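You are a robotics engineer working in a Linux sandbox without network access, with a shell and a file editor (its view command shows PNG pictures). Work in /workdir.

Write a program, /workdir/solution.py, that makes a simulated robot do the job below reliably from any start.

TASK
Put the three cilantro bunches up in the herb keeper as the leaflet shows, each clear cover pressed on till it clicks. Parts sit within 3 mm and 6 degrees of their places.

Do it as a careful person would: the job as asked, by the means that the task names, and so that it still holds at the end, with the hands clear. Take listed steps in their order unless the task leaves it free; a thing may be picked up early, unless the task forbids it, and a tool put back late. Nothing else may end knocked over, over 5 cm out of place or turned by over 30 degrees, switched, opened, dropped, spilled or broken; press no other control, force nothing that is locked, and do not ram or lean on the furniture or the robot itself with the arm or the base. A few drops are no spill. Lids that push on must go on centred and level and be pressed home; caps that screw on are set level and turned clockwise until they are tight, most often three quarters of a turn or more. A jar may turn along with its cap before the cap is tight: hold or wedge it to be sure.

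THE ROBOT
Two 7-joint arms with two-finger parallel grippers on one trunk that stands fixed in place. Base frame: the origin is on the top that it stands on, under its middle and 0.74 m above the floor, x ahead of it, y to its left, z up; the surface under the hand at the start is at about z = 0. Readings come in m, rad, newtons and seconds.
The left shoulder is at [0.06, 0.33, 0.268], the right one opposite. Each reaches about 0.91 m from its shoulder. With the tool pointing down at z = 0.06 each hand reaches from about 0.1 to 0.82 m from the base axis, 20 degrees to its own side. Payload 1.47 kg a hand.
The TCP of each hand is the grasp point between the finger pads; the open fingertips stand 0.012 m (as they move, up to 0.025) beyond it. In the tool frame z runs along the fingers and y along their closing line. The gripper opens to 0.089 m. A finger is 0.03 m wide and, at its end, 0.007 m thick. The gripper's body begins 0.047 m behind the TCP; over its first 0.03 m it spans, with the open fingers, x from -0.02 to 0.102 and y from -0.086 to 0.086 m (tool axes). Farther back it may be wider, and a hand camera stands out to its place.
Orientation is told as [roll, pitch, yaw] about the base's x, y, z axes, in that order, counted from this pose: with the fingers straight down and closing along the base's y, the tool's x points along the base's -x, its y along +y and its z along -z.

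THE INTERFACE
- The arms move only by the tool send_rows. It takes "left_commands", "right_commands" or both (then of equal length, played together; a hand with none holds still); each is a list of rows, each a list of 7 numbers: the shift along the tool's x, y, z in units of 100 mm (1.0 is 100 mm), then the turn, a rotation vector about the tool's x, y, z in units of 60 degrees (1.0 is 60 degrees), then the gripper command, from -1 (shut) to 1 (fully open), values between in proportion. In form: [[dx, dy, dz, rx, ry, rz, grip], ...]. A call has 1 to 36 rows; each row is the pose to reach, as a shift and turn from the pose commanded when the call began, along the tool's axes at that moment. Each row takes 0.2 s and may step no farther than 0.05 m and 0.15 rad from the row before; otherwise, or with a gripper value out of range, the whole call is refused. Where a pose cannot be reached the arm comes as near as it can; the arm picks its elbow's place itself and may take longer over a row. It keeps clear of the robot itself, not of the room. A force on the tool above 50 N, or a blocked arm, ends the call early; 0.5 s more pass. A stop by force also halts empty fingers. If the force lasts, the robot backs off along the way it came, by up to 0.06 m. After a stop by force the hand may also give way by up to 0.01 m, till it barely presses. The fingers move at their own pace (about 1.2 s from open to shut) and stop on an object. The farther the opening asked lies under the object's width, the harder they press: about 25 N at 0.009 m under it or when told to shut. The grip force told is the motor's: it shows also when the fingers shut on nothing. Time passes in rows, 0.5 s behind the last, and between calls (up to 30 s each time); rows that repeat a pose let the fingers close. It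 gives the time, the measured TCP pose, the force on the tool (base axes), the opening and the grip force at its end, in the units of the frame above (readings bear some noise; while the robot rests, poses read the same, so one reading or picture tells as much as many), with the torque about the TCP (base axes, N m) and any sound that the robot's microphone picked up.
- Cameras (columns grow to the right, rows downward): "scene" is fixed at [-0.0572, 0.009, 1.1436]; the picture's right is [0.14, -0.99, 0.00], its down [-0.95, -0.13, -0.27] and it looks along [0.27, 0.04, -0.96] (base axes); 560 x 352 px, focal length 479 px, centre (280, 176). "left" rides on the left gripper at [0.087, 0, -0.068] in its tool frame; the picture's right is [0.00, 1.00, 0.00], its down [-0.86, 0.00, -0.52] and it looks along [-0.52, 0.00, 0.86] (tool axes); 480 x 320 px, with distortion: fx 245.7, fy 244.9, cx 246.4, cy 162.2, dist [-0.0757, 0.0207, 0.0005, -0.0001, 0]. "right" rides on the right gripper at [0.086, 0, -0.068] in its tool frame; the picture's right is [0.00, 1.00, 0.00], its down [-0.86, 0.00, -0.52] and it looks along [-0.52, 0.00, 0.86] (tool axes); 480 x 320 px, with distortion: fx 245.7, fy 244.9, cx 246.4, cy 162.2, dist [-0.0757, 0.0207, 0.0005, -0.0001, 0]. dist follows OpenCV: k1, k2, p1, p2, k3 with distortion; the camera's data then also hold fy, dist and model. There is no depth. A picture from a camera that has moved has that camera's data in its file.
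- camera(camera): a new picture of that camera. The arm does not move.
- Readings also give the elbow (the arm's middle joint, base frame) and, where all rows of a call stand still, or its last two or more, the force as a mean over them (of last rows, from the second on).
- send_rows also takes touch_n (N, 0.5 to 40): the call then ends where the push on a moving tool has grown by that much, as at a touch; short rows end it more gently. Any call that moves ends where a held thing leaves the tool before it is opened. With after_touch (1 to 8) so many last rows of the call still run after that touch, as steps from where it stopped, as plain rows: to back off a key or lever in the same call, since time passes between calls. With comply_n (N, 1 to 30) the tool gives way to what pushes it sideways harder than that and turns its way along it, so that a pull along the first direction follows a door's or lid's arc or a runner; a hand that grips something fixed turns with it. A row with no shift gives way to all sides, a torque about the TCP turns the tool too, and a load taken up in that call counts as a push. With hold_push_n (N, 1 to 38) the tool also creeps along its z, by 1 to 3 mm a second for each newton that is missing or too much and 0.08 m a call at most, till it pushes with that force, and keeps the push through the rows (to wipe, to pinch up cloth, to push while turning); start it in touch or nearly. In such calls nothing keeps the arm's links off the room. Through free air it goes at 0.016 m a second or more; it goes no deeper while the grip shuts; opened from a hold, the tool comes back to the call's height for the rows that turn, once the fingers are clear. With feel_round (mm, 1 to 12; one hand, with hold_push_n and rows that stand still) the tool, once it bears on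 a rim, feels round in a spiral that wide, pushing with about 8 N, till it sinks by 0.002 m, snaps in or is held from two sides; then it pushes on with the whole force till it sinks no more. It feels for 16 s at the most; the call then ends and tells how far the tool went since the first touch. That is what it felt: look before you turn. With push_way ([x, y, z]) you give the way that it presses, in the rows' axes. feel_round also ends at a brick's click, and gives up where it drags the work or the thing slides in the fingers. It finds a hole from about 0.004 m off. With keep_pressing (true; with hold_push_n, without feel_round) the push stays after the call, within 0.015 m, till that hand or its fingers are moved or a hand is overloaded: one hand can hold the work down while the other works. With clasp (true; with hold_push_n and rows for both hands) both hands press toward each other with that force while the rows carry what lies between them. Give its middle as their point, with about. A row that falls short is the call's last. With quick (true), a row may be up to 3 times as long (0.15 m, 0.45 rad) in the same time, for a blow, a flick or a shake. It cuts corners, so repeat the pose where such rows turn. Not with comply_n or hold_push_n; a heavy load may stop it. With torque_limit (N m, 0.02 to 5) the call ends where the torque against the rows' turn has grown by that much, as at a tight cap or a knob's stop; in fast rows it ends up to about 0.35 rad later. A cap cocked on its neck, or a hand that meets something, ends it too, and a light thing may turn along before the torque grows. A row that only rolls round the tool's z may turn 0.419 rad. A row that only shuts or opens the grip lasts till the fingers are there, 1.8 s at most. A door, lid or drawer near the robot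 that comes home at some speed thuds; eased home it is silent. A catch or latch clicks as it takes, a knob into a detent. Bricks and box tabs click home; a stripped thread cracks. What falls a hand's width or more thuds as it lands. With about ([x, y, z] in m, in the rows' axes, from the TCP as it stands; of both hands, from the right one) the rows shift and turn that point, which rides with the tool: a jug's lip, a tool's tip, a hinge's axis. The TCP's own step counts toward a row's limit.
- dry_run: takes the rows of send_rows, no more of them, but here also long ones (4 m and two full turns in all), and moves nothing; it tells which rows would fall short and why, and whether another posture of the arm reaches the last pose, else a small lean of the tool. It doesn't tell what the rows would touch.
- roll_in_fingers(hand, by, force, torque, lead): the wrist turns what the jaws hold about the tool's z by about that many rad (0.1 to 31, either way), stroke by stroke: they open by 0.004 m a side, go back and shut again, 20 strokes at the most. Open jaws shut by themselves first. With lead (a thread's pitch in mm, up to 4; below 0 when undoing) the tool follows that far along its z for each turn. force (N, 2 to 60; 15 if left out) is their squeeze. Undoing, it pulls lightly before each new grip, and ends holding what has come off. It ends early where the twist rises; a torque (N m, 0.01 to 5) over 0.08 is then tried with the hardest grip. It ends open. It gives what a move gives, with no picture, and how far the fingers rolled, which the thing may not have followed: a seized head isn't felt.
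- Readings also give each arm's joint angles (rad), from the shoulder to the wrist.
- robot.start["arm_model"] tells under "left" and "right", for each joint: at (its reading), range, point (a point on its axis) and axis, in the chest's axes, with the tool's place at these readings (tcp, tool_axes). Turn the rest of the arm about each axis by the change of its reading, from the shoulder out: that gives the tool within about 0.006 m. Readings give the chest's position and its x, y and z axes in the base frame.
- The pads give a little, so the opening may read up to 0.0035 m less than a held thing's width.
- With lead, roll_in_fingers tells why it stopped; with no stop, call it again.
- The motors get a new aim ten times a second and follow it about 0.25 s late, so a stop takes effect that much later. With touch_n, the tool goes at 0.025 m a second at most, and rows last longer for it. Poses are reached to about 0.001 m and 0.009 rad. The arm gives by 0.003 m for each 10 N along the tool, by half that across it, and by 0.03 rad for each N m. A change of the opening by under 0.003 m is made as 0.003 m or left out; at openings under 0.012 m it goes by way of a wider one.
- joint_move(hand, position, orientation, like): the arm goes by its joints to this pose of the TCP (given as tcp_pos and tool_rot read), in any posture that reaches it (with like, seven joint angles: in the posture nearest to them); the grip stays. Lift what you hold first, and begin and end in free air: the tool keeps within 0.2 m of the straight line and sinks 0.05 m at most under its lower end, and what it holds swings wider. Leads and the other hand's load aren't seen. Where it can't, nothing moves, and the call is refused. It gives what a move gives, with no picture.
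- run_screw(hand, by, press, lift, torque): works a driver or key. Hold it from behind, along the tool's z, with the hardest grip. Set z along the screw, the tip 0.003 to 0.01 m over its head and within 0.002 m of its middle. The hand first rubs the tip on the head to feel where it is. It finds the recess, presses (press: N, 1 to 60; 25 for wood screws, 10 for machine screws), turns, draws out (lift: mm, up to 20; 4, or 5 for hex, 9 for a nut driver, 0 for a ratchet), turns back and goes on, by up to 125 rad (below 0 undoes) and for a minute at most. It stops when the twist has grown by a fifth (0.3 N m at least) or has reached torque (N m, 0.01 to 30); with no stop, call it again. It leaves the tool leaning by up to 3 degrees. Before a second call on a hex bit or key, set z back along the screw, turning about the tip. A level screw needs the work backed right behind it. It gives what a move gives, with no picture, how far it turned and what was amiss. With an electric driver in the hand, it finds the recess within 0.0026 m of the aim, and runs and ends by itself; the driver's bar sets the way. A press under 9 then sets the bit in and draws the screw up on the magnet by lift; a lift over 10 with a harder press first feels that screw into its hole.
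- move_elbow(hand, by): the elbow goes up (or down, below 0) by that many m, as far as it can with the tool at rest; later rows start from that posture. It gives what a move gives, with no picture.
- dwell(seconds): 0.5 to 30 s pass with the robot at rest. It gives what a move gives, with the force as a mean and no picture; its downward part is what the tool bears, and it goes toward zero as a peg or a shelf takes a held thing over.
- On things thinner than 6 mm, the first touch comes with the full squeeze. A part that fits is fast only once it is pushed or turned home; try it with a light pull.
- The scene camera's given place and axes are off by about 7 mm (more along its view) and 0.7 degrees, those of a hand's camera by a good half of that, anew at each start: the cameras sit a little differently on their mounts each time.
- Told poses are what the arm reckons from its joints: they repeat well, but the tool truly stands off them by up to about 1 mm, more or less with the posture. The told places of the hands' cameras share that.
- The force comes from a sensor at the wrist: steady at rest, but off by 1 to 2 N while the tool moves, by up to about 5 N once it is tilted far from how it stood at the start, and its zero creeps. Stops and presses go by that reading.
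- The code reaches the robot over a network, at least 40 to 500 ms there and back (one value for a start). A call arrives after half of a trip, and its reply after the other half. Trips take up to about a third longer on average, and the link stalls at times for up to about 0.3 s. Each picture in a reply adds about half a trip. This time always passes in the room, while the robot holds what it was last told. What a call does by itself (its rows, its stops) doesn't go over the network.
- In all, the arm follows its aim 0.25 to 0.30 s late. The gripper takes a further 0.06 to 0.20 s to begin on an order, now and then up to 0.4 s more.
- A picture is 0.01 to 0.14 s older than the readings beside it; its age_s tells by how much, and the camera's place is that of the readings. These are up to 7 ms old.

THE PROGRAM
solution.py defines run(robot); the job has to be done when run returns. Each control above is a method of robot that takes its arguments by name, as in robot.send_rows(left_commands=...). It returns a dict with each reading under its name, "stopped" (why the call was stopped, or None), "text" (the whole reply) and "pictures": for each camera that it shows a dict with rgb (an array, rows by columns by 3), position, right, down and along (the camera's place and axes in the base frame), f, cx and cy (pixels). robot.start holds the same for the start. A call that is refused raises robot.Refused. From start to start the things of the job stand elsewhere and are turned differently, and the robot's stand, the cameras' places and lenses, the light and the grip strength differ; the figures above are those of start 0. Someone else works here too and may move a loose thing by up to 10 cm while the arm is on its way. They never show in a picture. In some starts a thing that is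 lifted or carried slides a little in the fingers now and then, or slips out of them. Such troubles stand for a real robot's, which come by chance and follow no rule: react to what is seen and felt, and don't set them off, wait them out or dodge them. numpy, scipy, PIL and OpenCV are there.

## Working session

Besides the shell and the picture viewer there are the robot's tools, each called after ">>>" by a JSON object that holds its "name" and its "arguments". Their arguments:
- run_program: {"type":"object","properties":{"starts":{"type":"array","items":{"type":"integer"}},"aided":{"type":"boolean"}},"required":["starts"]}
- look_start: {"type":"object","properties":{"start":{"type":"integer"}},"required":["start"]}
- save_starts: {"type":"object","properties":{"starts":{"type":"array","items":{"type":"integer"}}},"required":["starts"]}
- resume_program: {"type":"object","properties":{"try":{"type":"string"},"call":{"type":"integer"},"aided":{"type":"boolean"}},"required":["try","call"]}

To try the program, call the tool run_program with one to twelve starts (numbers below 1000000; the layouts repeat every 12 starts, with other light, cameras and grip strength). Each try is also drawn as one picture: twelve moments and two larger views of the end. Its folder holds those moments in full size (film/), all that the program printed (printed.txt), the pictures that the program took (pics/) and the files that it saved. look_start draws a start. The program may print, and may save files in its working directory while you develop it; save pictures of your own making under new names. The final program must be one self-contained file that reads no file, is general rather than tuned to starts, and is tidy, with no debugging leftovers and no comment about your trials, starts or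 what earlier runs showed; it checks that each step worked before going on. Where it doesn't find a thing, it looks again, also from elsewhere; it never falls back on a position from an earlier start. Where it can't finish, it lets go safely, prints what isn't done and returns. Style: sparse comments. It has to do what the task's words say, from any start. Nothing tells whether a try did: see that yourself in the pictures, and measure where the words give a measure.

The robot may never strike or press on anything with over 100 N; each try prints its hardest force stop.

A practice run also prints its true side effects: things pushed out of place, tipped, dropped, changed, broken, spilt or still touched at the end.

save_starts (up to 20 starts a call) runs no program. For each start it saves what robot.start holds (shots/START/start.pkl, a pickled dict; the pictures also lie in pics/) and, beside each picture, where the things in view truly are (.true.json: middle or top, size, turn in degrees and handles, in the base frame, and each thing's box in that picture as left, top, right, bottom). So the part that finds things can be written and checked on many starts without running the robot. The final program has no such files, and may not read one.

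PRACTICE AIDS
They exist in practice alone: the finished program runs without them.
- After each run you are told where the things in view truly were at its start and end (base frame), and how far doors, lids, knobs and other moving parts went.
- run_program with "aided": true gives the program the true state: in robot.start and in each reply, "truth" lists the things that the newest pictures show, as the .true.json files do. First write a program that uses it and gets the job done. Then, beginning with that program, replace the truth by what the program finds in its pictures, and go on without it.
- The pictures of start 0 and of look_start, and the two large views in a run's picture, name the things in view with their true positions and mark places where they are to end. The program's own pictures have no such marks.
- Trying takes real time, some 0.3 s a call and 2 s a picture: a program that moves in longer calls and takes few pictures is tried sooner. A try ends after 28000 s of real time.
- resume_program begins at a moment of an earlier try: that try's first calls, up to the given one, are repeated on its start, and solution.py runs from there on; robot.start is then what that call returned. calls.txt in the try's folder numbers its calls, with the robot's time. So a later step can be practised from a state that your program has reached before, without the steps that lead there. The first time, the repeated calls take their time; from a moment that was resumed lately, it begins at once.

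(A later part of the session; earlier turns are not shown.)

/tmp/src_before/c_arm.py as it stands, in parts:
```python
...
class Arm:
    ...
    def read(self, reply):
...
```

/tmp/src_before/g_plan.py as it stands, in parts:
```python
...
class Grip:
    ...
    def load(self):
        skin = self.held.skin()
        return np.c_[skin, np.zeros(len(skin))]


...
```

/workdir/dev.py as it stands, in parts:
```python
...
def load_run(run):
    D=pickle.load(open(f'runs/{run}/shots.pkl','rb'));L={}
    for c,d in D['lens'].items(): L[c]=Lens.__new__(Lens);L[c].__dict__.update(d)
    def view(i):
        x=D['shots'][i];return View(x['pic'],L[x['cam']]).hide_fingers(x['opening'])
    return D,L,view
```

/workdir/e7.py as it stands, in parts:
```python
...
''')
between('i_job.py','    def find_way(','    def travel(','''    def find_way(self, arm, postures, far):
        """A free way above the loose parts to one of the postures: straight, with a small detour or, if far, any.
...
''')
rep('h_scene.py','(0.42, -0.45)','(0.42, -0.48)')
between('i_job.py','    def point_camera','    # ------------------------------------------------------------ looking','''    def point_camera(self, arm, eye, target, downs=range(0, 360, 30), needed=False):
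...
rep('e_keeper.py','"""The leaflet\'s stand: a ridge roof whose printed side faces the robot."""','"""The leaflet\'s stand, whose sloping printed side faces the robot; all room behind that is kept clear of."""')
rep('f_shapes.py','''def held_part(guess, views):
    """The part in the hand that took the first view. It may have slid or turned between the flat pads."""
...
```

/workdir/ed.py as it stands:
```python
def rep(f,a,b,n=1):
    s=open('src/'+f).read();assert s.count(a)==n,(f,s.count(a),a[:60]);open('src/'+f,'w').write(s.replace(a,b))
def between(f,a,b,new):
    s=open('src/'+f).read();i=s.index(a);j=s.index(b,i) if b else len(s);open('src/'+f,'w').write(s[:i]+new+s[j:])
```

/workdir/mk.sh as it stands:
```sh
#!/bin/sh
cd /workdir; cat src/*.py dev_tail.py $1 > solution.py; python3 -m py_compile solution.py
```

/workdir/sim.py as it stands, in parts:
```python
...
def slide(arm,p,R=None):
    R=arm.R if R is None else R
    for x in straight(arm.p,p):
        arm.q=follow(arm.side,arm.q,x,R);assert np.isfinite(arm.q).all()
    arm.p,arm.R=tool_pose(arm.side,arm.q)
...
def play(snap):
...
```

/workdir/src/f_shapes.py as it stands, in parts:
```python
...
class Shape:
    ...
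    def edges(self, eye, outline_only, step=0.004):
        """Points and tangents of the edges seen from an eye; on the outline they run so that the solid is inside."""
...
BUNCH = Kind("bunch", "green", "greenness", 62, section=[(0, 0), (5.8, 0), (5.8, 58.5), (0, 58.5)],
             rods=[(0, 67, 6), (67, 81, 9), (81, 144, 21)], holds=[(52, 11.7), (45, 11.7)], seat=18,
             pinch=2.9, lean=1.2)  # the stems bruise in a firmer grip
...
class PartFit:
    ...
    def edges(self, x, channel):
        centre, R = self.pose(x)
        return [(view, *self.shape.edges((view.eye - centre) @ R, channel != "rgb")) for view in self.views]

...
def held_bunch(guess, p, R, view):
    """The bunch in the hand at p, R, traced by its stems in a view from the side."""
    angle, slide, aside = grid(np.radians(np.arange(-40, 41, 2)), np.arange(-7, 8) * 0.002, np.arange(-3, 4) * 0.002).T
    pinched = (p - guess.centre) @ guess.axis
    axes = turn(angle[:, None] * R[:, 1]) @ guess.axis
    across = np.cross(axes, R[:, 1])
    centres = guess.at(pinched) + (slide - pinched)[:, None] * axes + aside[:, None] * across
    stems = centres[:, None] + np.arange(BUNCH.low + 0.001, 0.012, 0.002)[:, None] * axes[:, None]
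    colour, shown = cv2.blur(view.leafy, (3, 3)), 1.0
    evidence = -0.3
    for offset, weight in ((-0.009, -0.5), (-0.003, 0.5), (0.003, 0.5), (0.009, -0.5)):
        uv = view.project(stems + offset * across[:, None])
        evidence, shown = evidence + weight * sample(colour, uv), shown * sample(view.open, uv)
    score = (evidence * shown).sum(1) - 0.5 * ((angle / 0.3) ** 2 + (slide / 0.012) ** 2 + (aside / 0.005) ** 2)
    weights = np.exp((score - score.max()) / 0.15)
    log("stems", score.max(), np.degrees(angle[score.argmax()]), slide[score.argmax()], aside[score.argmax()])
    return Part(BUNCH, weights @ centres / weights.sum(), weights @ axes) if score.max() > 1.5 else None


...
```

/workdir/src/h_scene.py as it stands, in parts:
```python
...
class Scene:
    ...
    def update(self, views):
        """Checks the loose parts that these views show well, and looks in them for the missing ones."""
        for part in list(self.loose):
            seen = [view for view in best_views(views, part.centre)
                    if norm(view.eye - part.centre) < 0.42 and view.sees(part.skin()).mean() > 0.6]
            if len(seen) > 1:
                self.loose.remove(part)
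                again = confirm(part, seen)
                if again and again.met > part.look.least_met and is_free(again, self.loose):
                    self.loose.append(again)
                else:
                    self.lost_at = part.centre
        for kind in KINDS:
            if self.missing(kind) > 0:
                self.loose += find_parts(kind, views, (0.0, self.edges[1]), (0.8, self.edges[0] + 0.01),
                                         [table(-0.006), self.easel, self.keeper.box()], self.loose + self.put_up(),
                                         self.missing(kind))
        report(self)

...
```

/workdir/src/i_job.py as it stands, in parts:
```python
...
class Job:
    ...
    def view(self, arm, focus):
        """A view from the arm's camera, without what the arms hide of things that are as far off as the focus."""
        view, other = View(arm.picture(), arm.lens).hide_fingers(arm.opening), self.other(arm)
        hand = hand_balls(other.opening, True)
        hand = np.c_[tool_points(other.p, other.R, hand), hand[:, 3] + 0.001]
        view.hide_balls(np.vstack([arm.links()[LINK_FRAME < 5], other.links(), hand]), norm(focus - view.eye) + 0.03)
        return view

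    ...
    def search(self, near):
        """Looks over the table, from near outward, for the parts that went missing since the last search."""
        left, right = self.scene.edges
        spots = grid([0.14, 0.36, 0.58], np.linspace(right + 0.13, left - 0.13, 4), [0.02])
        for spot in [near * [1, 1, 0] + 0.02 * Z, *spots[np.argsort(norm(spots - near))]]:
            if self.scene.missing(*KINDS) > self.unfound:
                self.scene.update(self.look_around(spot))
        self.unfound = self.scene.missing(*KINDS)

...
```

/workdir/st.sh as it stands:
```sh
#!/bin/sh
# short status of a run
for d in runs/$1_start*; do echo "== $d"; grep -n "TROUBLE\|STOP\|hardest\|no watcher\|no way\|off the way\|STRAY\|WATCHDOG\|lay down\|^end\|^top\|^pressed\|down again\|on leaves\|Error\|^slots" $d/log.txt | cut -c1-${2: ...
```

```bash
cd /workdir && cat > e8.py <<'E'
exec(open('ed.py').read())
between('f_shapes.py','    stems = centres[:, None] + np.arange','    for offset, weight in ((-0.009','''    heights = np.arange(BUNCH.low + 0.001, 0.03, 0.002)
    stems = centres[:, None] + heights[:, None] * axes[:, None]
    colour, evidence, shown = cv2.blur(view.green, (3, 3)), -0.3, heights + slide[:, None] < 0.018
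''')
rep('f_shapes.py','(angle / 0.3)','(angle / 0.4)')
rep('f_shapes.py','score.max() > 1.5','score.max() > 2.5')
rep('i_job.py','[0.14, 0.36, 0.58]','[0.14, 0.36, 0.58, 0.74]')
rep('h_scene.py','(0.8, self.edges[0] + 0.01)','(0.88, self.edges[0] + 0.01)')
E
python3 e8.py; ./mk.sh; cat > t.py <<'E'
exec(open('sim.py').read())
def log(*a):
    if a[0]=='way' and (a[1] or a[3]>1): print('[%d%s:%d]'%(len(a[1]) and a[1][-1]*10,'c' if a[2] else '',a[3]),end='')
    if a[0] in('no way','no watcher'): print('<%s>'%a[0],end='')
for run in sys.argv[1:]:
    print(run);play(load_run(run)[0]['snaps'][0])
E
timeout 280 python3 t.py 031_start204 > o1.txt 2>&1 &  timeout 280 python3 t.py 031_start209 > o2.txt 2>&1; wait; cut -c1-200 o1.txt o2.txt
```

```text
031_start204
  take left cup [0.16 0.17 0.04] grip 0.00 pick 0.28 [ 0.  0. -1.] slot 2 put 0.25 [ 0.  0. -1.]  10s
  take left cup [0.19 0.44 0.04] grip 0.25 pick 0.39 [-0.26  0.   -0.97] slot 1 put 0.14 [-0.22  0.13 -0.97]  8s
  take left cup [0.21 0.33 0.04] grip 0.05 pick 0.90 [-0.26  0.   -0.97] slot 0 put 0.24 [-0.22  0.13 -0.97]  3s
  take left stem holder [0.34 0.26 0.03] grip 0.05 pick 0.07 [-0.26  0.   -0.97] slot 2 put 0.72 [-0.22  0.13 -0.97]  1s
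  take left stem holder [0.32 0.35 0.03] grip 0.05 pick 0.20 [-0.26  0.   -0.97] slot 1 put 0.70 [-0.22  0.13 -0.97]  1s
  take left stem holder [0.31 0.48 0.02] grip 0.19 pick 0.39 [-0.5   0.   -0.87] slot 0 put 0.73 [-0.43  0.25 -0.87]  2s
  runs [inf, inf, np.float64(0.083)]
0s
  take right bunch [ 0.23 -0.19  0.03] grip 0.21 pick 1.11 [-0.97  0.   -0.26] slot 0 put 1.57 [-0.74  0.62 -0.26]  19s
  take right bunch [ 0.23 -0.26  0.03] grip 0.65 pick 1.02 [-0.91  0.   -0.42] slot 1 put 1.50 [-0.89  0.16 -0.42]  10s
  take right bunch [ 0.23 -0.34  0.03] grip 0.46 pick 1.33 [ 0.97  0.   -0.26] slot 2 put 1.93 [-0.91  0.33 -0.26]  10s
  take right cover [ 0.39 -0.42  0.04] grip 0.93 pick 0.88 [-0.71  0.   -0.71] slot 0 put 0.92 [ 0.7   0.12 -0.71]  10s
  take right cover [ 0.44 -0.17  0.04] grip 1.15 pick 1.33 [-0.82  0.   -0.57] slot 1 put 0.86 [-0.81  0.14 -0.57]  14s
  take right cover [ 0.43 -0.04  0.03] grip 0.85 pick 1.44 [-0.82  0.   -0.57] slot 2 put 0.45 [-0.81  0.14 -0.57]  3s
031_start204
[6:2]  take left cup [0.16 0.17 0.04] grip 0.00 pick 0.28 [ 0.  0. -1.] [6:2]slot 2 put 0.25 [ 0.  0. -1.]  10s
[6:3]  take left cup [0.19 0.44 0.04] grip 0.25 pick 0.39 [-0.26  0.   -0.97] [6c:2]slot 1 put 0.14 [-0.22  0.13 -0.97]  7s
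  take left cup [0.21 0.33 0.04] grip 0.05 pick 0.90 [-0.26  0.   -0.97] [6c:2]slot 0 put 0.24 [-0.22  0.13 -0.97]  3s
  take left stem holder [0.34 0.26 0.03] grip 0.05 pick 0.07 [-0.26  0.   -0.97] slot 2 put 0.72 [-0.22  0.13 -0.97]  1s
  take left stem holder [0.32 0.35 0.03] grip 0.05 pick 0.20 [-0.26  0.   -0.97] [6c:2]slot 1 put 0.70 [-0.22  0.13 -0.97]  1s
[6:2]  take left stem holder [0.31 0.48 0.02] grip 0.19 pick 0.39 [-0.5   0.   -0.87] [6c:2]slot 0 put 0.73 [-0.43  0.25 -0.87]  2s
  runs [inf, inf, np.float64(0.083)]
0s
  take right bunch [ 0.23 -0.19  0.03] grip 0.21 pick 1.11 [-0.97  0.   -0.26] [6c:2]slot 0 put 1.57 [-0.74  0.62 -0.26]  19s
[6:3]  take right bunch [ 0.23 -0.26  0.03] grip 0.65 pick 1.02 [-0.91  0.   -0.42] [6c:3]slot 1 put 1.50 [-0.89  0.16 -0.42]  9s
[6:2]  take right bunch [ 0.23 -0.34  0.03] grip 0.46 pick 1.33 [ 0.97  0.   -0.26] [13c:5]slot 2 put 1.93 [-0.91  0.33 -0.26]  10s
[6:2]  take right cover [ 0.39 -0.42  0.04] grip 0.93 pick 0.88 [-0.71  0.   -0.71] slot 0 put 0.92 [ 0.7   0.12 -0.71]  9s
[6:5]  take right cover [ 0.44 -0.17  0.04] grip 1.15 pick 1.33 [-0.82  0.   -0.57] [6c:4][6:3]slot 1 put 0.86 [-0.81  0.14 -0.57]  12s
[6:2]  take right cover [ 0.43 -0.04  0.03] grip 0.85 pick 1.44 [-0.82  0.   -0.57] [6c:5]slot 2 put 0.45 [-0.81  0.14 -0.57]  3s
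031_start209
  take left cup [0.23 0.11 0.04] grip 0.00 pick 0.21 [ 0.  0. -1.] slot 2 put 0.29 [ 0.  0. -1.]  4s
  take left cup [0.22 0.35 0.04] grip 0.05 pick 0.64 [-0.26  0.   -0.97] slot 1 put 0.20 [-0.22  0.13 -0.97]  10s
  take left cup [0.19 0.23 0.04] grip 0.05 pick 0.56 [-0.26  0.   -0.97] slot 0 put 0.22 [-0.22  0.13 -0.97]  2s
  take left stem holder [0.31 0.11 0.03] grip 0.05 pick 0.16 [-0.26  0.   -0.97] slot 2 put 0.68 [-0.22  0.13 -0.97]  1s
  take left stem holder [0.29 0.25 0.03] grip 0.05 pick 0.24 [-0.26  0.   -0.97] slot 1 put 0.64 [-0.22  0.13 -0.97]  1s
  take left stem holder [0.36 0.26 0.03] grip 0.05 pick 0.20 [-0.26  0.   -0.97] slot 0 put 0.67 [-0.22  0.13 -0.97]  1s
  runs [inf, np.float64(0.088), inf]
0s
  take right bunch [ 0.23 -0.44  0.03] grip 0.91 pick 0.36 [ 0.97  0.   -0.26] slot 0 put 1.72 [-0.62  0.74 -0.26]  19s
  take right bunch [ 0.23 -0.29  0.03] grip 0.46 pick 1.38 [ 0.97  0.   -0.26] slot 1 put 1.35 [-0.74  0.62 -0.26]  10s
  take right bunch [ 0.23 -0.36  0.03] grip 0.91 pick 1.22 [ 0.97  0.   -0.26] slot 2 put 1.38 [-0.74  0.62 -0.26]  4s
  take right cover [ 0.39 -0.12  0.03] grip 0.69 pick 0.58 [-0.5   0.   -0.87] slot 0 put 0.61 [ 0.43 -0.25 -0.87]  3s
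  take right cover [ 0.2  -0.14  0.03] grip 1.10 pick 1.33 [-0.91  0.   -0.42] slot 1 put 1.13 [-0.91  0.   -0.42]  7s
  take right cover [ 0.42 -0.47  0.04] grip 1.93 pick 1.16 [-1.  0. -0.] slot 2 put 0.71 [-0.87  0.5  -0.  ]  3s
031_start209
  take left cup [0.23 0.11 0.04] grip 0.00 pick 0.21 [ 0.  0. -1.] slot 2 put 0.29 [ 0.  0. -1.]  3s
[6:4]  take left cup [0.22 0.35 0.04] grip 0.05 pick 0.64 [-0.26  0.   -0.97] [6c:5]slot 1 put 0.20 [-0.22  0.13 -0.97]  11s
  take left cup [0.19 0.23 0.04] grip 0.05 pick 0.56 [-0.26  0.   -0.97] slot 0 put 0.22 [-0.22  0.13 -0.97]  2s
  take left stem holder [0.31 0.11 0.03] grip 0.05 pick 0.16 [-0.26  0.   -0.97] slot 2 put 0.68 [-0.22  0.13 -0.97]  1s
  take left stem holder [0.29 0.25 0.03] grip 0.05 pick 0.24 [-0.26  0.   -0.97] slot 1 put 0.64 [-0.22  0.13 -0.97]  1s
  take left stem holder [0.36 0.26 0.03] grip 0.05 pick 0.20 [-0.26  0.   -0.97] [6c:2]slot 0 put 0.67 [-0.22  0.13 -0.97]  1s
  runs [inf, np.float64(0.088), inf]
0s
  take right bunch [ 0.23 -0.44  0.03] grip 0.91 pick 0.36 [ 0.97  0.   -0.26] [6c:2]slot 0 put 1.72 [-0.62  0.74 -0.26]  20s
[6:2]  take right bunch [ 0.23 -0.29  0.03] grip 0.46 pick 1.38 [ 0.97  0.   -0.26] [6c:4]slot 1 put 1.35 [-0.74  0.62 -0.26]  9s
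  take right bunch [ 0.23 -0.36  0.03] grip 0.91 pick 1.22 [ 0.97  0.   -0.26] slot 2 put 1.38 [-0.74  0.62 -0.26]  4s
  take right cover [ 0.39 -0.12  0.03] grip 0.69 pick 0.58 [-0.5   0.   -0.87] [6c:3]slot 0 put 0.61 [ 0.43 -0.25 -0.87]  3s
[6:5]  take right cover [ 0.2  -0.14  0.03] grip 1.10 pick 1.33 [-0.91  0.   -0.42] [6c:4]slot 1 put 1.13 [-0.91  0.   -0.42]  7s
  take right cover [ 0.42 -0.47  0.04] grip 1.93 pick 1.16 [-1.  0. -0.] [6c:3]slot 2 put 0.71 [-0.87  0.5  -0.  ]  4s
```

```bash
cd /workdir && cat > fin_truth.py <<'E'
import pickle,glob,sys,numpy as np
for d in sorted(sum([glob.glob('runs/%s_*'%r) for r in sys.argv[1:]],[])):
    D=pickle.load(open(d+'/shots.pkl','rb'));T=D['shots'][-1]['truth'];K=D['keeper']
    b=[t for x in D['shots'] if x['truth'] for t in x['truth'] if 'base' in t['name']][-1]['centre']
    out={}
    for t in T:
        if t['name'].split()[-1] in('cup','holder','bunch','cover') and t['centre'][2]>.04:
            e=min(np.hypot(t['centre'][0]-b[0],t['centre'][1]-b[1]-k*.085) for k in(-1,0,1))
            out.setdefault(t['name'].split()[-1],[]).append('%.1f/%d'%(e*1000,t['tilt']))
    print(d[5:],out)
E
timeout 200 python3 fin_truth.py 029 031; python3 - <<'E'
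import pickle
D=pickle.load(open('/workdir/runs/031_start210/shots.pkl','rb'));print([t for t in D['shots'][-1]['truth'] if 'bunch' in t['name']][0])
E
```

```text
029_start114 {'cup': ['1.0/0', '0.0/0', '1.0/0'], 'holder': ['1.0/0', '1.0/0', '1.0/0'], 'bunch': ['2.8/0', '1.0/1', '0.0/0'], 'cover': ['1.0/0', '1.0/0', '0.0/0']}
029_start118 {'cup': ['1.0/0', '1.0/0', '1.0/0'], 'holder': ['1.0/0', '1.4/0', '1.0/0'], 'bunch': ['2.0/1', '2.0/0', '0.0/1'], 'cover': ['1.0/0', '1.0/0', '1.0/0']}
029_start121 {'cup': ['1.0/0', '1.0/0', '1.0/0'], 'holder': ['1.0/0', '1.4/0', '2.0/0'], 'bunch': ['1.0/3', '1.0/0', '1.4/4'], 'cover': ['1.0/0', '1.0/0', '1.0/0']}
029_start122 {'cup': ['1.0/0', '1.0/0', '1.0/0'], 'holder': ['0.0/0', '1.4/0', '1.4/0'], 'bunch': ['1.4/0', '2.0/3', '2.0/4'], 'cover': ['1.0/0', '1.0/0', '1.0/0']}
029_start127 {'cup': ['1.0/0', '0.0/0', '1.0/0'], 'holder': ['1.4/0', '1.0/0', '1.0/0'], 'bunch': ['2.8/0', '2.2/3', '1.0/0'], 'cover': ['1.0/0', '0.0/0', '1.0/0']}
029_start128 {'cup': ['1.0/0', '1.0/0', '1.0/0'], 'holder': ['2.0/0', '2.0/0', '1.0/0'], 'bunch': ['1.0/3', '2.0/0', '1.4/4'], 'cover': ['1.0/0', '1.0/0', '1.0/0']}
029_start129 {'cup': ['0.0/0', '0.0/0', '1.0/0'], 'holder': ['1.0/0', '0.0/0', '1.4/0'], 'bunch': ['1.0/0', '1.0/3', '2.8/0'], 'cover': ['0.0/0', '0.0/0', '1.0/0']}
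029_start143 {'cup': ['1.0/0', '1.0/0', '1.0/0'], 'holder': ['1.0/0', '1.0/0', '1.0/0'], 'bunch': ['1.4/3', '2.0/3', '1.0/0'], 'cover': ['1.0/0', '1.0/0', '1.0/0']}
031_start204 {'cup': ['0.0/0', '1.0/0', '1.4/0'], 'holder': ['1.0/0', '1.0/0', '0.0/0'], 'bunch': ['1.4/4', '1.0/3'], 'cover': ['1.4/0', '1.0/0']}
031_start207 {'cup': ['1.0/0', '0.0/0', '0.0/0'], 'holder': ['2.0/0', '1.0/0', '1.4/0'], 'bunch': ['1.0/4', '1.4/4', '2.8/0'], 'cover': ['1.0/0', '0.0/0', '0.0/0']}
031_start208 {'cup': ['1.0/0', '1.0/0', '0.0/0'], 'holder': ['1.4/0', '1.4/0', '1.0/0'], 'bunch': ['2.2/0', '0.0/4', '1.4/3'], 'cover': ['1.0/0', '0.0/0', '1.0/0']}
031_start209 {'cup': ['1.0/0', '1.0/0', '1.4/0'], 'holder': ['1.0/0', '1.0/0', '1.0/0'], 'bunch': ['1.4/3', '1.0/3', '2.0/3'], 'cover': ['1.4/0', '1.0/0', '1.0/0']}
031_start210 {'cup': ['1.4/0', '1.0/0', '0.0/0'], 'holder': ['1.0/0', '2.2/0', '1.0/0'], 'bunch': ['2.2/3', '1.0/3', '2.8/0'], 'cover': ['1.4/0', '0.0/0', '1.0/0']}
031_start213 {'cup': ['1.0/0', '1.0/0', '0.0/0'], 'holder': ['1.4/0', '1.4/0', '1.4/0'], 'bunch': ['2.2/3', '2.2/0', '2.0/0'], 'cover': ['1.0/0', '1.0/0', '0.0/0']}
031_start214 {'cup': ['0.0/0', '1.0/0', '1.0/0'], 'holder': ['1.4/0', '1.4/0', '0.0/0'], 'bunch': ['1.0/0', '1.4/4', '2.2/3'], 'cover': ['1.0/0', '0.0/0', '1.0/0']}
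031_start215 {'cup': ['0.0/0', '1.0/0', '0.0/0'], 'holder': ['1.0/0', '1.0/0', '1.0/0'], 'bunch': ['1.0/0', '1.0/4', '2.0/3'], 'cover': ['1.0/0', '1.0/0', '0.0/0']}
{'name': 'cilantro bunch', 'centre': [0.347, 0.012, 0.09], 'size': [0.041, 0.039, 0.144], 'yaw': 36.0, 'tilt': 3, 'foot_top_z': [0.017, 0.163]}
```

```bash
cd /workdir && ./mk.sh && cp -r src src_v7
```

```text
(no output)
```

>>> {"name": "run_program", "arguments": {"starts": [204,217,218,221,222,223,224,228], "aided": true}}

```text
start 204: the program ran to its end; ended at 1140 s after 495 calls; force stops 0; side effects: none; picture: runs/032_start204/film.png
truly, at the start (base frame, m): keeper cup middle [0.159, 0.174, 0.035], turned -28.0 degrees; stem holder middle [0.34, 0.258, 0.028], turned 169.0 degrees; cilantro bunch middle [0.242, -0.189, 0.03], turned -90.0 degrees; keeper cup middle [0.21, 0.326, 0.039], turned -90.0 degrees; stem holder middle [0.317, 0.349, 0.028], turned 136.0 degrees; cilantro bunch middle [0.242, -0.264, 0.03], turned -90.0 degrees; keeper cup middle [0.192, 0.437, 0.039], turned 96.0 degrees; stem holder middle [0.312, 0.477, 0.023], turned 22.0 degrees; cilantro bunch middle [0.242, -0.339, 0.03], turned -90.0 degrees; clear cover middle [0.399, -0.08, 0.028], turned -125.0 degrees; clear cover middle [0.388, -0.171, 0.038], turned -177.0 degrees; clear cover middle [0.371, -0.371, 0.038], turned -159.0 degrees; herb keeper base middle [0.3, 0.026, 0.016], turned -90.0 degrees; glass lid middle [0.33, 0.83, 0.2], turned -86.0 degrees; herb keeper leaflet middle [0.557, 0.289, 0.133], turned -96.0 degrees; cup board middle [0.265, 0.326, 0.005], turned -90.0 degrees
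truly, at the end (base frame, m): keeper cup middle [0.3, 0.026, 0.043], turned -89.0 degrees; stem holder middle [0.3, -0.058, 0.064], turned 161.0 degrees; cilantro bunch middle [0.299, 0.112, 0.09], turned 55.0 degrees; keeper cup middle [0.3, 0.112, 0.043], turned -69.0 degrees; stem holder middle [0.3, 0.026, 0.064], turned 136.0 degrees; cilantro bunch middle [0.299, 0.027, 0.09], turned 56.0 degrees; keeper cup middle [0.3, -0.058, 0.043], turned 76.0 degrees; stem holder middle [0.3, 0.111, 0.064], turned 115.0 degrees; cilantro bunch middle [0.301, -0.059, 0.09], turned 15.0 degrees; clear cover middle [0.3, -0.058, 0.118], turned 18.0 degrees; clear cover middle [0.3, 0.026, 0.118], turned 126.0 degrees; clear cover middle [0.3, 0.112, 0.118], turned 175.0 degrees; cup board middle [0.265, 0.326, 0.005], turned -90.0 degrees; herb board middle [0.295, -0.264, 0.011], turned -90.0 degrees; herb keeper leaflet middle [0.557, 0.289, 0.133], turned -96.0 degrees
truly, parts that move: top right island unit drawer slides from 0 (shut) to 475 (open) mm: 0 at the start, 0 to 0 on the way, 0 at the end
Done: all three covers clicked.

start 217: the program ran to its end; ended at 962 s after 467 calls; force stops 0; side effects: none; picture: runs/032_start217/film.png
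truly, at the start (base frame, m): keeper cup middle [0.236, 0.124, 0.039], turned -21.0 degrees; stem holder middle [0.325, 0.099, 0.028], turned 97.0 degrees; cilantro bunch middle [0.3, -0.298, 0.03], turned -90.0 degrees; keeper cup middle [0.26, 0.216, 0.039], turned -93.0 degrees; stem holder middle [0.396, 0.175, 0.028], turned -18.0 degrees; cilantro bunch middle [0.3, -0.373, 0.03], turned -90.0 degrees; keeper cup middle [0.217, 0.319, 0.039], turned 131.0 degrees; stem holder middle [0.414, 0.277, 0.028], turned -21.0 degrees; cilantro bunch middle [0.3, -0.448, 0.03], turned -90.0 degrees; clear cover middle [0.408, -0.287, 0.038], turned 163.0 degrees; clear cover middle [0.45, -0.164, 0.028], turned 89.0 degrees; clear cover middle [0.448, -0.503, 0.037], turned 177.0 degrees; cup board middle [0.315, 0.213, 0.005], turned -93.0 degrees; herb keeper base middle [0.35, -0.074, 0.016], turned -90.0 degrees; herb keeper leaflet middle [0.603, 0.149, 0.133], turned -82.0 degrees; herb board middle [0.353, -0.373, 0.011], turned -90.0 degrees
truly, at the end (base frame, m): keeper cup middle [0.35, -0.073, 0.043], turned -12.0 degrees; stem holder middle [0.351, -0.16, 0.064], turned 162.0 degrees; cilantro bunch middle [0.35, -0.159, 0.09], turned 34.0 degrees; keeper cup middle [0.35, -0.159, 0.043], turned -94.0 degrees; stem holder middle [0.351, -0.073, 0.064], turned -8.0 degrees; cilantro bunch middle [0.35, -0.072, 0.09], turned 81.0 degrees; keeper cup middle [0.35, 0.012, 0.043], turned 120.0 degrees; stem holder middle [0.35, 0.011, 0.064], turned -21.0 degrees; cilantro bunch middle [0.352, 0.011, 0.09], turned 69.0 degrees; clear cover middle [0.35, -0.159, 0.118], turned 59.0 degrees; clear cover middle [0.35, -0.073, 0.118], turned -20.0 degrees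; clear cover middle [0.35, 0.012, 0.118], turned 139.0 degrees; herb board middle [0.353, -0.373, 0.011], turned -90.0 degrees; cup board middle [0.315, 0.213, 0.005], turned -93.0 degrees
Done: all three covers clicked.

start 218: the program ran to its end; ended at 1536 s after 589 calls; force stops 0; side effects: none; picture: runs/032_start218/film.png
truly, at the start (base frame, m): keeper cup middle [0.227, 0.188, 0.039], turned -113.0 degrees; cilantro bunch middle [0.245, -0.26, 0.03], turned -93.0 degrees; keeper cup middle [0.21, 0.276, 0.039], turned -90.0 degrees; stem holder middle [0.289, 0.314, 0.028], turned -16.0 degrees; cilantro bunch middle [0.242, -0.335, 0.03], turned -93.0 degrees; keeper cup middle [0.42, 0.394, 0.026], turned 87.0 degrees; cilantro bunch middle [0.239, -0.41, 0.03], turned -93.0 degrees; clear cover middle [0.413, -0.12, 0.028], turned 47.0 degrees; clear cover middle [0.428, -0.314, 0.038], turned 169.0 degrees; clear cover middle [0.422, -0.418, 0.038], turned 62.0 degrees; herb keeper leaflet middle [0.536, 0.225, 0.133], turned -96.0 degrees; glass lid middle [0.33, 0.78, 0.2], turned -86.0 degrees; ladle middle [0.575, 0.72, 0.204], turned 94.0 degrees; cup board middle [0.265, 0.276, 0.005], turned -90.0 degrees; herb keeper base middle [0.3, -0.024, 0.016], turned -90.0 degrees; soup bowl middle [0.78, 0.64, 0.194], turned -90.0 degrees
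truly, at the end (base frame, m): keeper cup middle [0.3, -0.109, 0.043], turned -101.0 degrees; stem holder middle [0.3, 0.061, 0.064], turned -64.0 degrees; cilantro bunch middle [0.301, -0.111, 0.09], turned 35.0 degrees; keeper cup middle [0.3, -0.023, 0.043], turned -102.0 degrees; stem holder middle [0.301, -0.023, 0.064], turned 3.0 degrees; cilantro bunch middle [0.3, -0.023, 0.09], turned 63.0 degrees; keeper cup middle [0.3, 0.062, 0.043], turned 7.0 degrees; stem holder middle [0.3, -0.11, 0.064], turned -175.0 degrees; cilantro bunch middle [0.299, 0.061, 0.09], turned 30.0 degrees; clear cover middle [0.3, -0.023, 0.118], turned -11.0 degrees; clear cover middle [0.3, -0.109, 0.118], turned -39.0 degrees; clear cover middle [0.3, 0.062, 0.118], turned 159.0 degrees; herb board middle [0.295, -0.337, 0.011], turned -93.0 degrees; cup board middle [0.265, 0.276, 0.005], turned -90.0 degrees; herb keeper leaflet middle [0.536, 0.225, 0.133], turned -96.0 degrees
truly, parts that move: top right island unit drawer slides from 0 (shut) to 475 (open) mm: 0 at the start, 0 to 0 on the way, 0 at the end
Done: all three covers clicked.

start 221: the program ran to its end; ended at 1533 s after 696 calls; force stops 0; side effects: none; picture: runs/032_start221/film.png
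truly, at the start (base frame, m): keeper cup middle [0.231, 0.113, 0.039], turned 112.0 degrees; stem holder middle [0.313, 0.107, 0.028], turned -21.0 degrees; cilantro bunch middle [0.242, -0.289, 0.03], turned -90.0 degrees; keeper cup middle [0.19, 0.233, 0.039], turned 111.0 degrees; stem holder middle [0.289, 0.25, 0.028], turned 82.0 degrees; cilantro bunch middle [0.242, -0.364, 0.03], turned -90.0 degrees; keeper cup middle [0.224, 0.349, 0.039], turned 42.0 degrees; stem holder middle [0.363, 0.256, 0.028], turned -91.0 degrees; cilantro bunch middle [0.242, -0.439, 0.03], turned -90.0 degrees; clear cover middle [0.2, -0.191, 0.033], turned 149.0 degrees; clear cover middle [0.416, -0.17, 0.028], turned -62.0 degrees; clear cover middle [0.382, -0.509, 0.035], turned -134.0 degrees; herb keeper leaflet middle [0.542, 0.205, 0.133], turned -83.0 degrees; herb keeper base middle [0.3, -0.074, 0.016], turned -90.0 degrees; cup board middle [0.268, 0.228, 0.005], turned -87.0 degrees
truly, at the end (base frame, m): keeper cup middle [0.301, -0.074, 0.043], turned 111.0 degrees; stem holder middle [0.301, -0.159, 0.064], turned -41.0 degrees; cilantro bunch middle [0.299, -0.159, 0.09], turned 50.0 degrees; keeper cup middle [0.301, 0.011, 0.043], turned 122.0 degrees; stem holder middle [0.301, 0.011, 0.064], turned 63.0 degrees; cilantro bunch middle [0.302, 0.009, 0.09], turned 63.0 degrees; keeper cup middle [0.3, -0.159, 0.043], turned 13.0 degrees; stem holder middle [0.301, -0.075, 0.064], turned -103.0 degrees; cilantro bunch middle [0.302, -0.074, 0.09], turned 82.0 degrees; clear cover middle [0.301, 0.011, 0.118], turned 148.0 degrees; clear cover middle [0.301, -0.074, 0.118], turned 0.0 degrees; clear cover middle [0.3, -0.159, 0.118], turned -37.0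 degrees; herb board middle [0.295, -0.364, 0.011], turned -90.0 degrees; cup board middle [0.268, 0.228, 0.005], turned -87.0 degrees
truly, parts that move: top right island unit drawer slides from 0 (shut) to 475 (open) mm: 0 at the start, 0 to 0 on the way, 0 at the end
Done: all three covers clicked.

start 222: the program ran to its end; ended at 1254 s after 614 calls; force stops 0; side effects: none; picture: runs/032_start222/film.png
truly, at the start (base frame, m): keeper cup middle [0.307, 0.216, 0.039], turned 57.0 degrees; stem holder middle [0.338, 0.139, 0.028], turned -3.0 degrees; cilantro bunch middle [0.296, -0.321, 0.03], turned -92.0 degrees; keeper cup middle [0.156, 0.215, 0.026], turned 99.0 degrees; stem holder middle [0.416, 0.105, 0.028], turned 79.0 degrees; cilantro bunch middle [0.293, -0.396, 0.03], turned -92.0 degrees; stem holder middle [0.395, 0.308, 0.028], turned 35.0 degrees; cilantro bunch middle [0.29, -0.47, 0.03], turned -92.0 degrees; clear cover middle [0.458, -0.285, 0.038], turned -169.0 degrees; clear cover middle [0.48, -0.41, 0.038], turned 173.0 degrees; clear cover middle [0.416, -0.479, 0.038], turned 39.0 degrees; herb keeper base middle [0.35, -0.074, 0.016], turned -90.0 degrees; herb keeper leaflet middle [0.584, 0.059, 0.133], turned -95.0 degrees; glass lid middle [0.38, 0.73, 0.2], turned -86.0 degrees; cup board middle [0.315, 0.226, 0.005], turned -90.0 degrees; ladle middle [0.625, 0.67, 0.204], turned 94.0 degrees
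truly, at the end (base frame, m): keeper cup middle [0.351, -0.159, 0.043], turned 56.0 degrees; stem holder middle [0.35, -0.073, 0.064], turned -3.0 degrees; cilantro bunch middle [0.351, -0.159, 0.09], turned 4.0 degrees; keeper cup middle [0.35, -0.073, 0.043], turned -134.0 degrees; stem holder middle [0.351, -0.159, 0.064], turned 108.0 degrees; cilantro bunch middle [0.349, -0.073, 0.09], turned 35.0 degrees; keeper cup middle [0.35, 0.012, 0.043], turned 105.0 degrees; stem holder middle [0.401, 0.41, 0.018], turned -32.0 degrees; cilantro bunch middle [0.203, -0.173, 0.02], turned -92.0 degrees; clear cover middle [0.452, -0.284, 0.037], turned 167.0 degrees; clear cover middle [0.35, -0.073, 0.118], turned -150.0 degrees; clear cover middle [0.351, -0.159, 0.118], turned -59.0 degrees; herb board middle [0.346, -0.398, 0.011], turned -92.0 degrees; cup board middle [0.315, 0.226, 0.005], turned -90.0 degrees
truly, parts that move: top right island unit drawer slides from 0 (shut) to 475 (open) mm: 0 at the start, 0 to 0 on the way, 0 at the end; second right island unit drawer slides from 0 (shut) to 475 (open) mm: 0 at the start, 0 to 0 on the way, 0 at the end
Not done: place 1 has no stem holder

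start 223: the program ran to its end; ended at 982 s after 493 calls; force stops 0; side effects: none; picture: runs/032_start223/film.png
truly, at the start (base frame, m): keeper cup middle [0.408, 0.253, 0.039], turned 0.0 degrees; stem holder middle [0.335, 0.146, 0.028], turned -123.0 degrees; keeper cup middle [0.26, 0.226, 0.039], turned -90.0 degrees; stem holder middle [0.329, 0.279, 0.028], turned -178.0 degrees; cilantro bunch middle [0.291, -0.355, 0.03], turned -98.0 degrees; keeper cup middle [0.193, 0.321, 0.035], turned -99.0 degrees; stem holder middle [0.345, 0.396, 0.022], turned -166.0 degrees; cilantro bunch middle [0.281, -0.43, 0.03], turned -98.0 degrees; clear cover middle [0.483, -0.216, 0.028], turned 158.0 degrees; clear cover middle [0.447, -0.377, 0.066], turned -98.0 degrees; clear cover middle [0.435, -0.466, 0.066], turned -98.0 degrees; herb keeper leaflet middle [0.62, 0.149, 0.133], turned -99.0 degrees; herb keeper base middle [0.35, -0.074, 0.016], turned -90.0 degrees; cup board middle [0.315, 0.226, 0.005], turned -90.0 degrees; glass lid middle [0.38, 0.73, 0.2], turned -86.0 degrees; ladle middle [0.625, 0.67, 0.204], turned 94.0 degrees
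truly, at the end (base frame, m): keeper cup middle [0.35, -0.159, 0.043], turned 0.0 degrees; stem holder middle [0.351, -0.159, 0.064], turned -136.0 degrees; cilantro bunch middle [0.349, 0.01, 0.09], turned 46.0 degrees; keeper cup middle [0.35, -0.073, 0.043], turned -107.0 degrees; stem holder middle [0.35, -0.074, 0.064], turned -176.0 degrees; cilantro bunch middle [0.349, -0.16, 0.09], turned 114.0 degrees; keeper cup middle [0.35, 0.011, 0.043], turned -29.0 degrees; stem holder middle [0.35, 0.01, 0.064], turned -104.0 degrees; cilantro bunch middle [0.351, -0.074, 0.09], turned 63.0 degrees; clear cover middle [0.35, -0.159, 0.118], turned -40.0 degrees; clear cover middle [0.35, -0.073, 0.118], turned -118.0 degrees; clear cover middle [0.35, 0.011, 0.118], turned -98.0 degrees; herb board middle [0.344, -0.363, 0.011], turned -98.0 degrees; cup board middle [0.315, 0.226, 0.005], turned -90.0 degrees
truly, parts that move: top right island unit drawer slides from 0 (shut) to 475 (open) mm: 0 at the start, 0 to 0 on the way, 0 at the end
Done: all three covers clicked.

start 224: the program ran to its end; ended at 1006 s after 509 calls; force stops 0; side effects: none; picture: runs/032_start224/film.png
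truly, at the start (base frame, m): keeper cup middle [0.24, 0.03, 0.026], turned 177.0 degrees; stem holder middle [0.36, 0.105, 0.028], turned 98.0 degrees; cilantro bunch middle [0.292, -0.289, 0.03], turned -90.0 degrees; keeper cup middle [0.222, 0.238, 0.039], turned 63.0 degrees; stem holder middle [0.385, 0.212, 0.028], turned -14.0 degrees; cilantro bunch middle [0.292, -0.364, 0.03], turned -90.0 degrees; keeper cup middle [0.266, 0.422, 0.026], turned -41.0 degrees; stem holder middle [0.427, 0.357, 0.024], turned 91.0 degrees; cilantro bunch middle [0.292, -0.439, 0.03], turned -90.0 degrees; clear cover middle [0.496, -0.14, 0.028], turned 52.0 degrees; clear cover middle [0.432, -0.352, 0.038], turned 166.0 degrees; clear cover middle [0.45, -0.454, 0.066], turned -90.0 degrees; herb keeper base middle [0.35, -0.074, 0.016], turned -90.0 degrees; cup board middle [0.309, 0.222, 0.005], turned -93.0 degrees; herb keeper leaflet middle [0.601, 0.198, 0.133], turned -78.0 degrees; herb board middle [0.345, -0.364, 0.011], turned -90.0 degrees
truly, at the end (base frame, m): keeper cup middle [0.351, -0.074, 0.043], turned -146.0 degrees; stem holder middle [0.352, -0.074, 0.064], turned 100.0 degrees; cilantro bunch middle [0.352, -0.157, 0.09], turned 44.0 degrees; keeper cup middle [0.351, -0.158, 0.043], turned 94.0 degrees; stem holder middle [0.351, -0.159, 0.064], turned -15.0 degrees; cilantro bunch middle [0.35, 0.011, 0.09], turned 52.0 degrees; keeper cup middle [0.351, 0.011, 0.043], turned -73.0 degrees; stem holder middle [0.352, 0.011, 0.064], turned 53.0 degrees; cilantro bunch middle [0.35, -0.073, 0.09], turned 40.0 degrees; clear cover middle [0.351, -0.158, 0.118], turned 77.0 degrees; clear cover middle [0.351, -0.074, 0.118], turned -79.0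 degrees; clear cover middle [0.351, 0.011, 0.118], turned -70.0 degrees; herb board middle [0.345, -0.364, 0.011], turned -90.0 degrees; cup board middle [0.309, 0.222, 0.005], turned -93.0 degrees
truly, parts that move: top right island unit drawer slides from 0 (shut) to 475 (open) mm: 0 at the start, 0 to 0 on the way, 0 at the end
Done: all three covers clicked.

start 228: the program ran to its end; ended at 1138 s after 497 calls; force stops 0; side effects: none; picture: runs/032_start228/film.png
truly, at the start (base frame, m): keeper cup middle [0.159, 0.174, 0.035], turned -28.0 degrees; stem holder middle [0.34, 0.258, 0.028], turned 169.0 degrees; cilantro bunch middle [0.242, -0.189, 0.03], turned -90.0 degrees; keeper cup middle [0.21, 0.326, 0.039], turned -90.0 degrees; stem holder middle [0.317, 0.349, 0.028], turned 136.0 degrees; cilantro bunch middle [0.242, -0.264, 0.03], turned -90.0 degrees; keeper cup middle [0.192, 0.437, 0.039], turned 96.0 degrees; stem holder middle [0.312, 0.477, 0.023], turned 22.0 degrees; cilantro bunch middle [0.242, -0.339, 0.03], turned -90.0 degrees; clear cover middle [0.399, -0.08, 0.028], turned -125.0 degrees; clear cover middle [0.388, -0.171, 0.038], turned -177.0 degrees; clear cover middle [0.371, -0.371, 0.038], turned -159.0 degrees; herb keeper base middle [0.3, 0.026, 0.016], turned -90.0 degrees; glass lid middle [0.33, 0.83, 0.2], turned -86.0 degrees; herb keeper leaflet middle [0.557, 0.289, 0.133], turned -96.0 degrees; ladle middle [0.575, 0.77, 0.204], turned 94.0 degrees
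truly, at the end (base frame, m): keeper cup middle [0.3, -0.059, 0.043], turned -110.0 degrees; stem holder middle [0.301, -0.059, 0.064], turned 154.0 degrees; cilantro bunch middle [0.3, 0.112, 0.09], turned 67.0 degrees; keeper cup middle [0.301, 0.112, 0.043], turned 168.0 degrees; stem holder middle [0.301, 0.027, 0.064], turned 137.0 degrees; cilantro bunch middle [0.3, 0.028, 0.09], turned 47.0 degrees; keeper cup middle [0.301, 0.027, 0.043], turned 81.0 degrees; stem holder middle [0.301, 0.111, 0.064], turned -143.0 degrees; cilantro bunch middle [0.3, -0.058, 0.09], turned 65.0 degrees; clear cover middle [0.3, -0.059, 0.118], turned -4.0 degrees; clear cover middle [0.301, 0.027, 0.118], turned -148.0 degrees; clear cover middle [0.301, 0.112, 0.118], turned -81.0 degrees; cup board middle [0.265, 0.326, 0.005], turned -90.0 degrees; herb board middle [0.295, -0.264, 0.011], turned -90.0 degrees; herb keeper leaflet middle [0.557, 0.289, 0.133], turned -96.0 degrees
Done: all three covers clicked.
```

```bash
cd /workdir; ./st.sh 032 150 | grep -v "it sank and bears\|^[0-9]*:end"
```

```text
== runs/032_start204
149:no way right 1
403:TROUBLE the bunch could not be gripped [0.23, -0.2676, 0.0391]
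561:top cover [0.3, -0.1, 1.4]
565:pressed [1.5, 2.0, -0.1]
663:slots [4, 4, 4]
== runs/032_start217
117:no way right 1
132:down again [0.2489, 0.3727, 0.879] [0.2, 0.2, 0.3]
166:down again [0.6282, 0.0893, 0.7143] [-0.3, 0.5, 0.1]
201:down again [2.0, -0.6, 0.2] [-0.3, 0.3, 0.6]
280:down again [-3.0, 4.3, -1.9] [3.8, -4.8, 5.8]
286:no way right 11
301:no way right 3
534:  STRAY [0.6, -0.1, -0.6, 2.3, 0.2, 1.0, -0.9] [1.0, 0.0, -0.8, 2.2, -0.0, 1.0, 0.1] [0.6, 0.0, -0.4, 2.2, -0.0, 1.0, 0.1]
535:off the way right 3
604:down again [0.2, -0.1, 1.3] [0.1, 0.3, 0.6]
666:slots [4, 4, 4]
== runs/032_start218
107:  STRAY [2.1, 0.5, -1.6, 2.2, -0.2, 1.4, 2.0] [1.2, 1.4, -2.7, 2.0, 0.6, 2.4, 2.3] [1.7, 1.1, -2.7, 2.1, 0.5, 2.1, 2.7]
108:off the way right 1
113:  STRAY [0.4, -0.8, -0.2, 2.1, -0.2, 1.8, -0.3] [1.3, -0.9, -0.6, 2.4, 1.1, 0.3, -1.1] [0.8, -0.6, -0.3, 2.3, 1.5, 0.7, -1.3]
114:off the way left 1
144:down again [-0.7, 0.7, -1.6] [0.2, -0.2, 0.7]
174:TROUBLE the cup could not be gripped [0.2092, 0.2772, 0.0405]
251:lay down [0.3, 0.198, 0.038] [1.0, 0.0, 0.0]
336:down again [-5.3, 2.9, -1.4] [7.8, -3.0, 8.3]
565:TROUBLE there is no way to the keeper with the bunch None
570:TROUBLE a part was set down just anywhere [0.2698, -0.3405, 0.4201]
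790:slots [4, 4, 4]
== runs/032_start221
135:down again [3.1, -6.9, 1.7] [0.0, 0.1, 0.5]
170:down again [-0.7, 1.1, 0.1] [-0.4, -0.2, 0.6]
282:  NOTE call 177 hardest press of base, trunk or arm so far: 61 N
283:  STOP call 177 joint_move stopped (right hand): the arm was blocked (forearm on something outside); the commanded pose is now the measured one [1
284:TROUBLE the arm was stopped on its way: stopped (right hand): the arm was blocked (forearm on something outside); the commanded pose is now the me
289:lay down [0.26, 0.167, 0.028] [0.0, 0.0, 1.0]
363:  STRAY [-0.4, -0.8, 0.1, 2.1, 0.1, 1.8, 1.9] [0.4, -0.7, 0.1, 2.3, 1.3, 0.4, 1.3] [1.6, -0.8, -0.6, 2.0, 2.3, -0.5, -0.0]
364:off the way right 2
366:  STRAY [1.6, -0.8, -0.6, 2.0, 2.3, -0.5, -0.0] [0.5, -0.5, 0.2, 2.2, 1.2, -0.6, -0.3] [-0.5, -0.8, 0.7, 2.1, 2.2, 0.0, -0.8]
367:off the way right 1
416:  STRAY [0.8, 0.3, -0.6, 2.2, 2.8, -1.2, -1.3] [0.9, 0.4, -0.8, 2.3, 1.8, -1.3, -0.7] [-1.3, -1.2, 1.2, 2.7, -0.7, 0.6, 1.8]
417:off the way right 3
493:TROUBLE the bunch could not be gripped [0.2478, -0.4395, 0.0291]
512:TROUBLE the bunch is not where it was [0.2306, -0.2943, 0.0373]
549:TROUBLE there is no way to the keeper with the bunch None
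557:TROUBLE a part was set down just anywhere [0.2698, -0.3402, 0.4197]
689:lay down [0.54, -0.313, 0.0035] [0.0, 0.0, 1.0]
723:  STOP call 503 send_rows stopped in row 6 (right hand): the held thing left the tool; the commanded pose is now the measured one [0.833, -0.946, 
724:TROUBLE the bunch slipped out of the fingers [0.2366, -0.2654, 0.0988]
845:push 13 {} [0.3023, 0.0122, 0.1597] [-0.9, 0.1, 12.2] hardest press of base, trunk or arm so far: 61 N|stops so far: 1
847:push 20 {} [0.3028, 0.0134, 0.1584] [-1.6, -1.9, 18.3] heard: snap|hardest press of base, trunk or arm so far: 61 N|stops so far: 1
883:  STRAY [0.8, 0.1, -0.6, 2.0, 0.7, 1.6, -1.5] [1.3, 0.0, -0.8, 1.8, 0.6, 1.8, -0.5] [0.9, 0.0, -0.4, 1.8, 0.6, 1.8, -0.5]
884:off the way right 2
901:push 8 {'feel_round': 5} [0.3067, -0.0757, 0.1607] [0.0, 0.3, 0.7] the right tool went since the first touch: [0.0, -0.0019, -0.0186]|hardest pres
902:down again [1.5, -1.0, 2.5] [-0.1, 0.1, 0.7]
903:push 13 {} [0.3075, -0.0756, 0.1598] [-0.4, 0.1, 10.8] hardest press of base, trunk or arm so far: 61 N|stops so far: 1
905:push 20 {} [0.3077, -0.0753, 0.1588] [-1.4, -0.9, 19.2] heard: snap|hardest press of base, trunk or arm so far: 61 N|stops so far: 1
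945:push 8 {'feel_round': 5} [0.3079, -0.1643, 0.135] [0.5, -0.3, 1.4] the right tool went since the first touch: [-0.0008, -0.0009, -0.0085]|hardest 
946:down again [-0.7918, -0.1907, 0.8494] [0.7, -0.2, 1.2]
947:push 13 {} [0.3077, -0.1639, 0.1347] [1.1, -0.4, 10.2] hardest press of base, trunk or arm so far: 61 N|stops so far: 1
949:push 20 {} [0.3075, -0.1637, 0.1338] [1.0, -1.6, 17.1] heard: snap|hardest press of base, trunk or arm so far: 61 N|stops so far: 1
966:slots [4, 4, 4]
== runs/032_start222
117:no way right 1
170:lay down [0.2, -0.173, 0.029] [0.0, 0.0, 1.0]
261:lay down [0.28, 0.247, 0.038] [1.0, 0.0, 0.0]
332:  STOP call 231 send_rows stopped in row 11 (left hand): the held thing left the tool; the commanded pose is now the measured one [2.215, 0.656, -
333:TROUBLE the stem holder slipped out of the fingers [0.3948, 0.3079, 0.1538]
422:TROUBLE no stem holder can be reached [0.4008, 0.4098, 0.0183]
437:TROUBLE no stem holder can be reached [0.4011, 0.4099, 0.0179]
452:TROUBLE no stem holder can be reached [0.4011, 0.4099, 0.0185]
544:lay down [0.58, -0.373, 0.0035] [0.0, 0.0, 1.0]
620:TROUBLE there is no way to the keeper with the bunch None
623:lay down [0.19, -0.173, 0.021] [1.0, 0.0, 0.0]
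644:slots [1, 2, 2]
899:slots [1, 4, 4]
== runs/032_start223
346:lay down [0.32, 0.187, 0.0334] [1.0, 0.0, 0.0]
373:no way right 2
454:TROUBLE the bunch could not be gripped [0.2834, -0.3546, 0.0286]
703:slots [4, 4, 4]
== runs/032_start224
219:lay down [0.2, 0.01, 0.028] [1.0, 0.0, 0.0]
319:down again [1.6, -1.7, -3.6] [-5.6, -0.3, 8.6]
726:slots [4, 4, 4]
== runs/032_start228
335:down again [0.3, -4.4, -1.8] [-2.1, 5.0, 7.9]
702:top cover [0.1616, 0.711, 0.1249]
703:slots [4, 4, 4]
```

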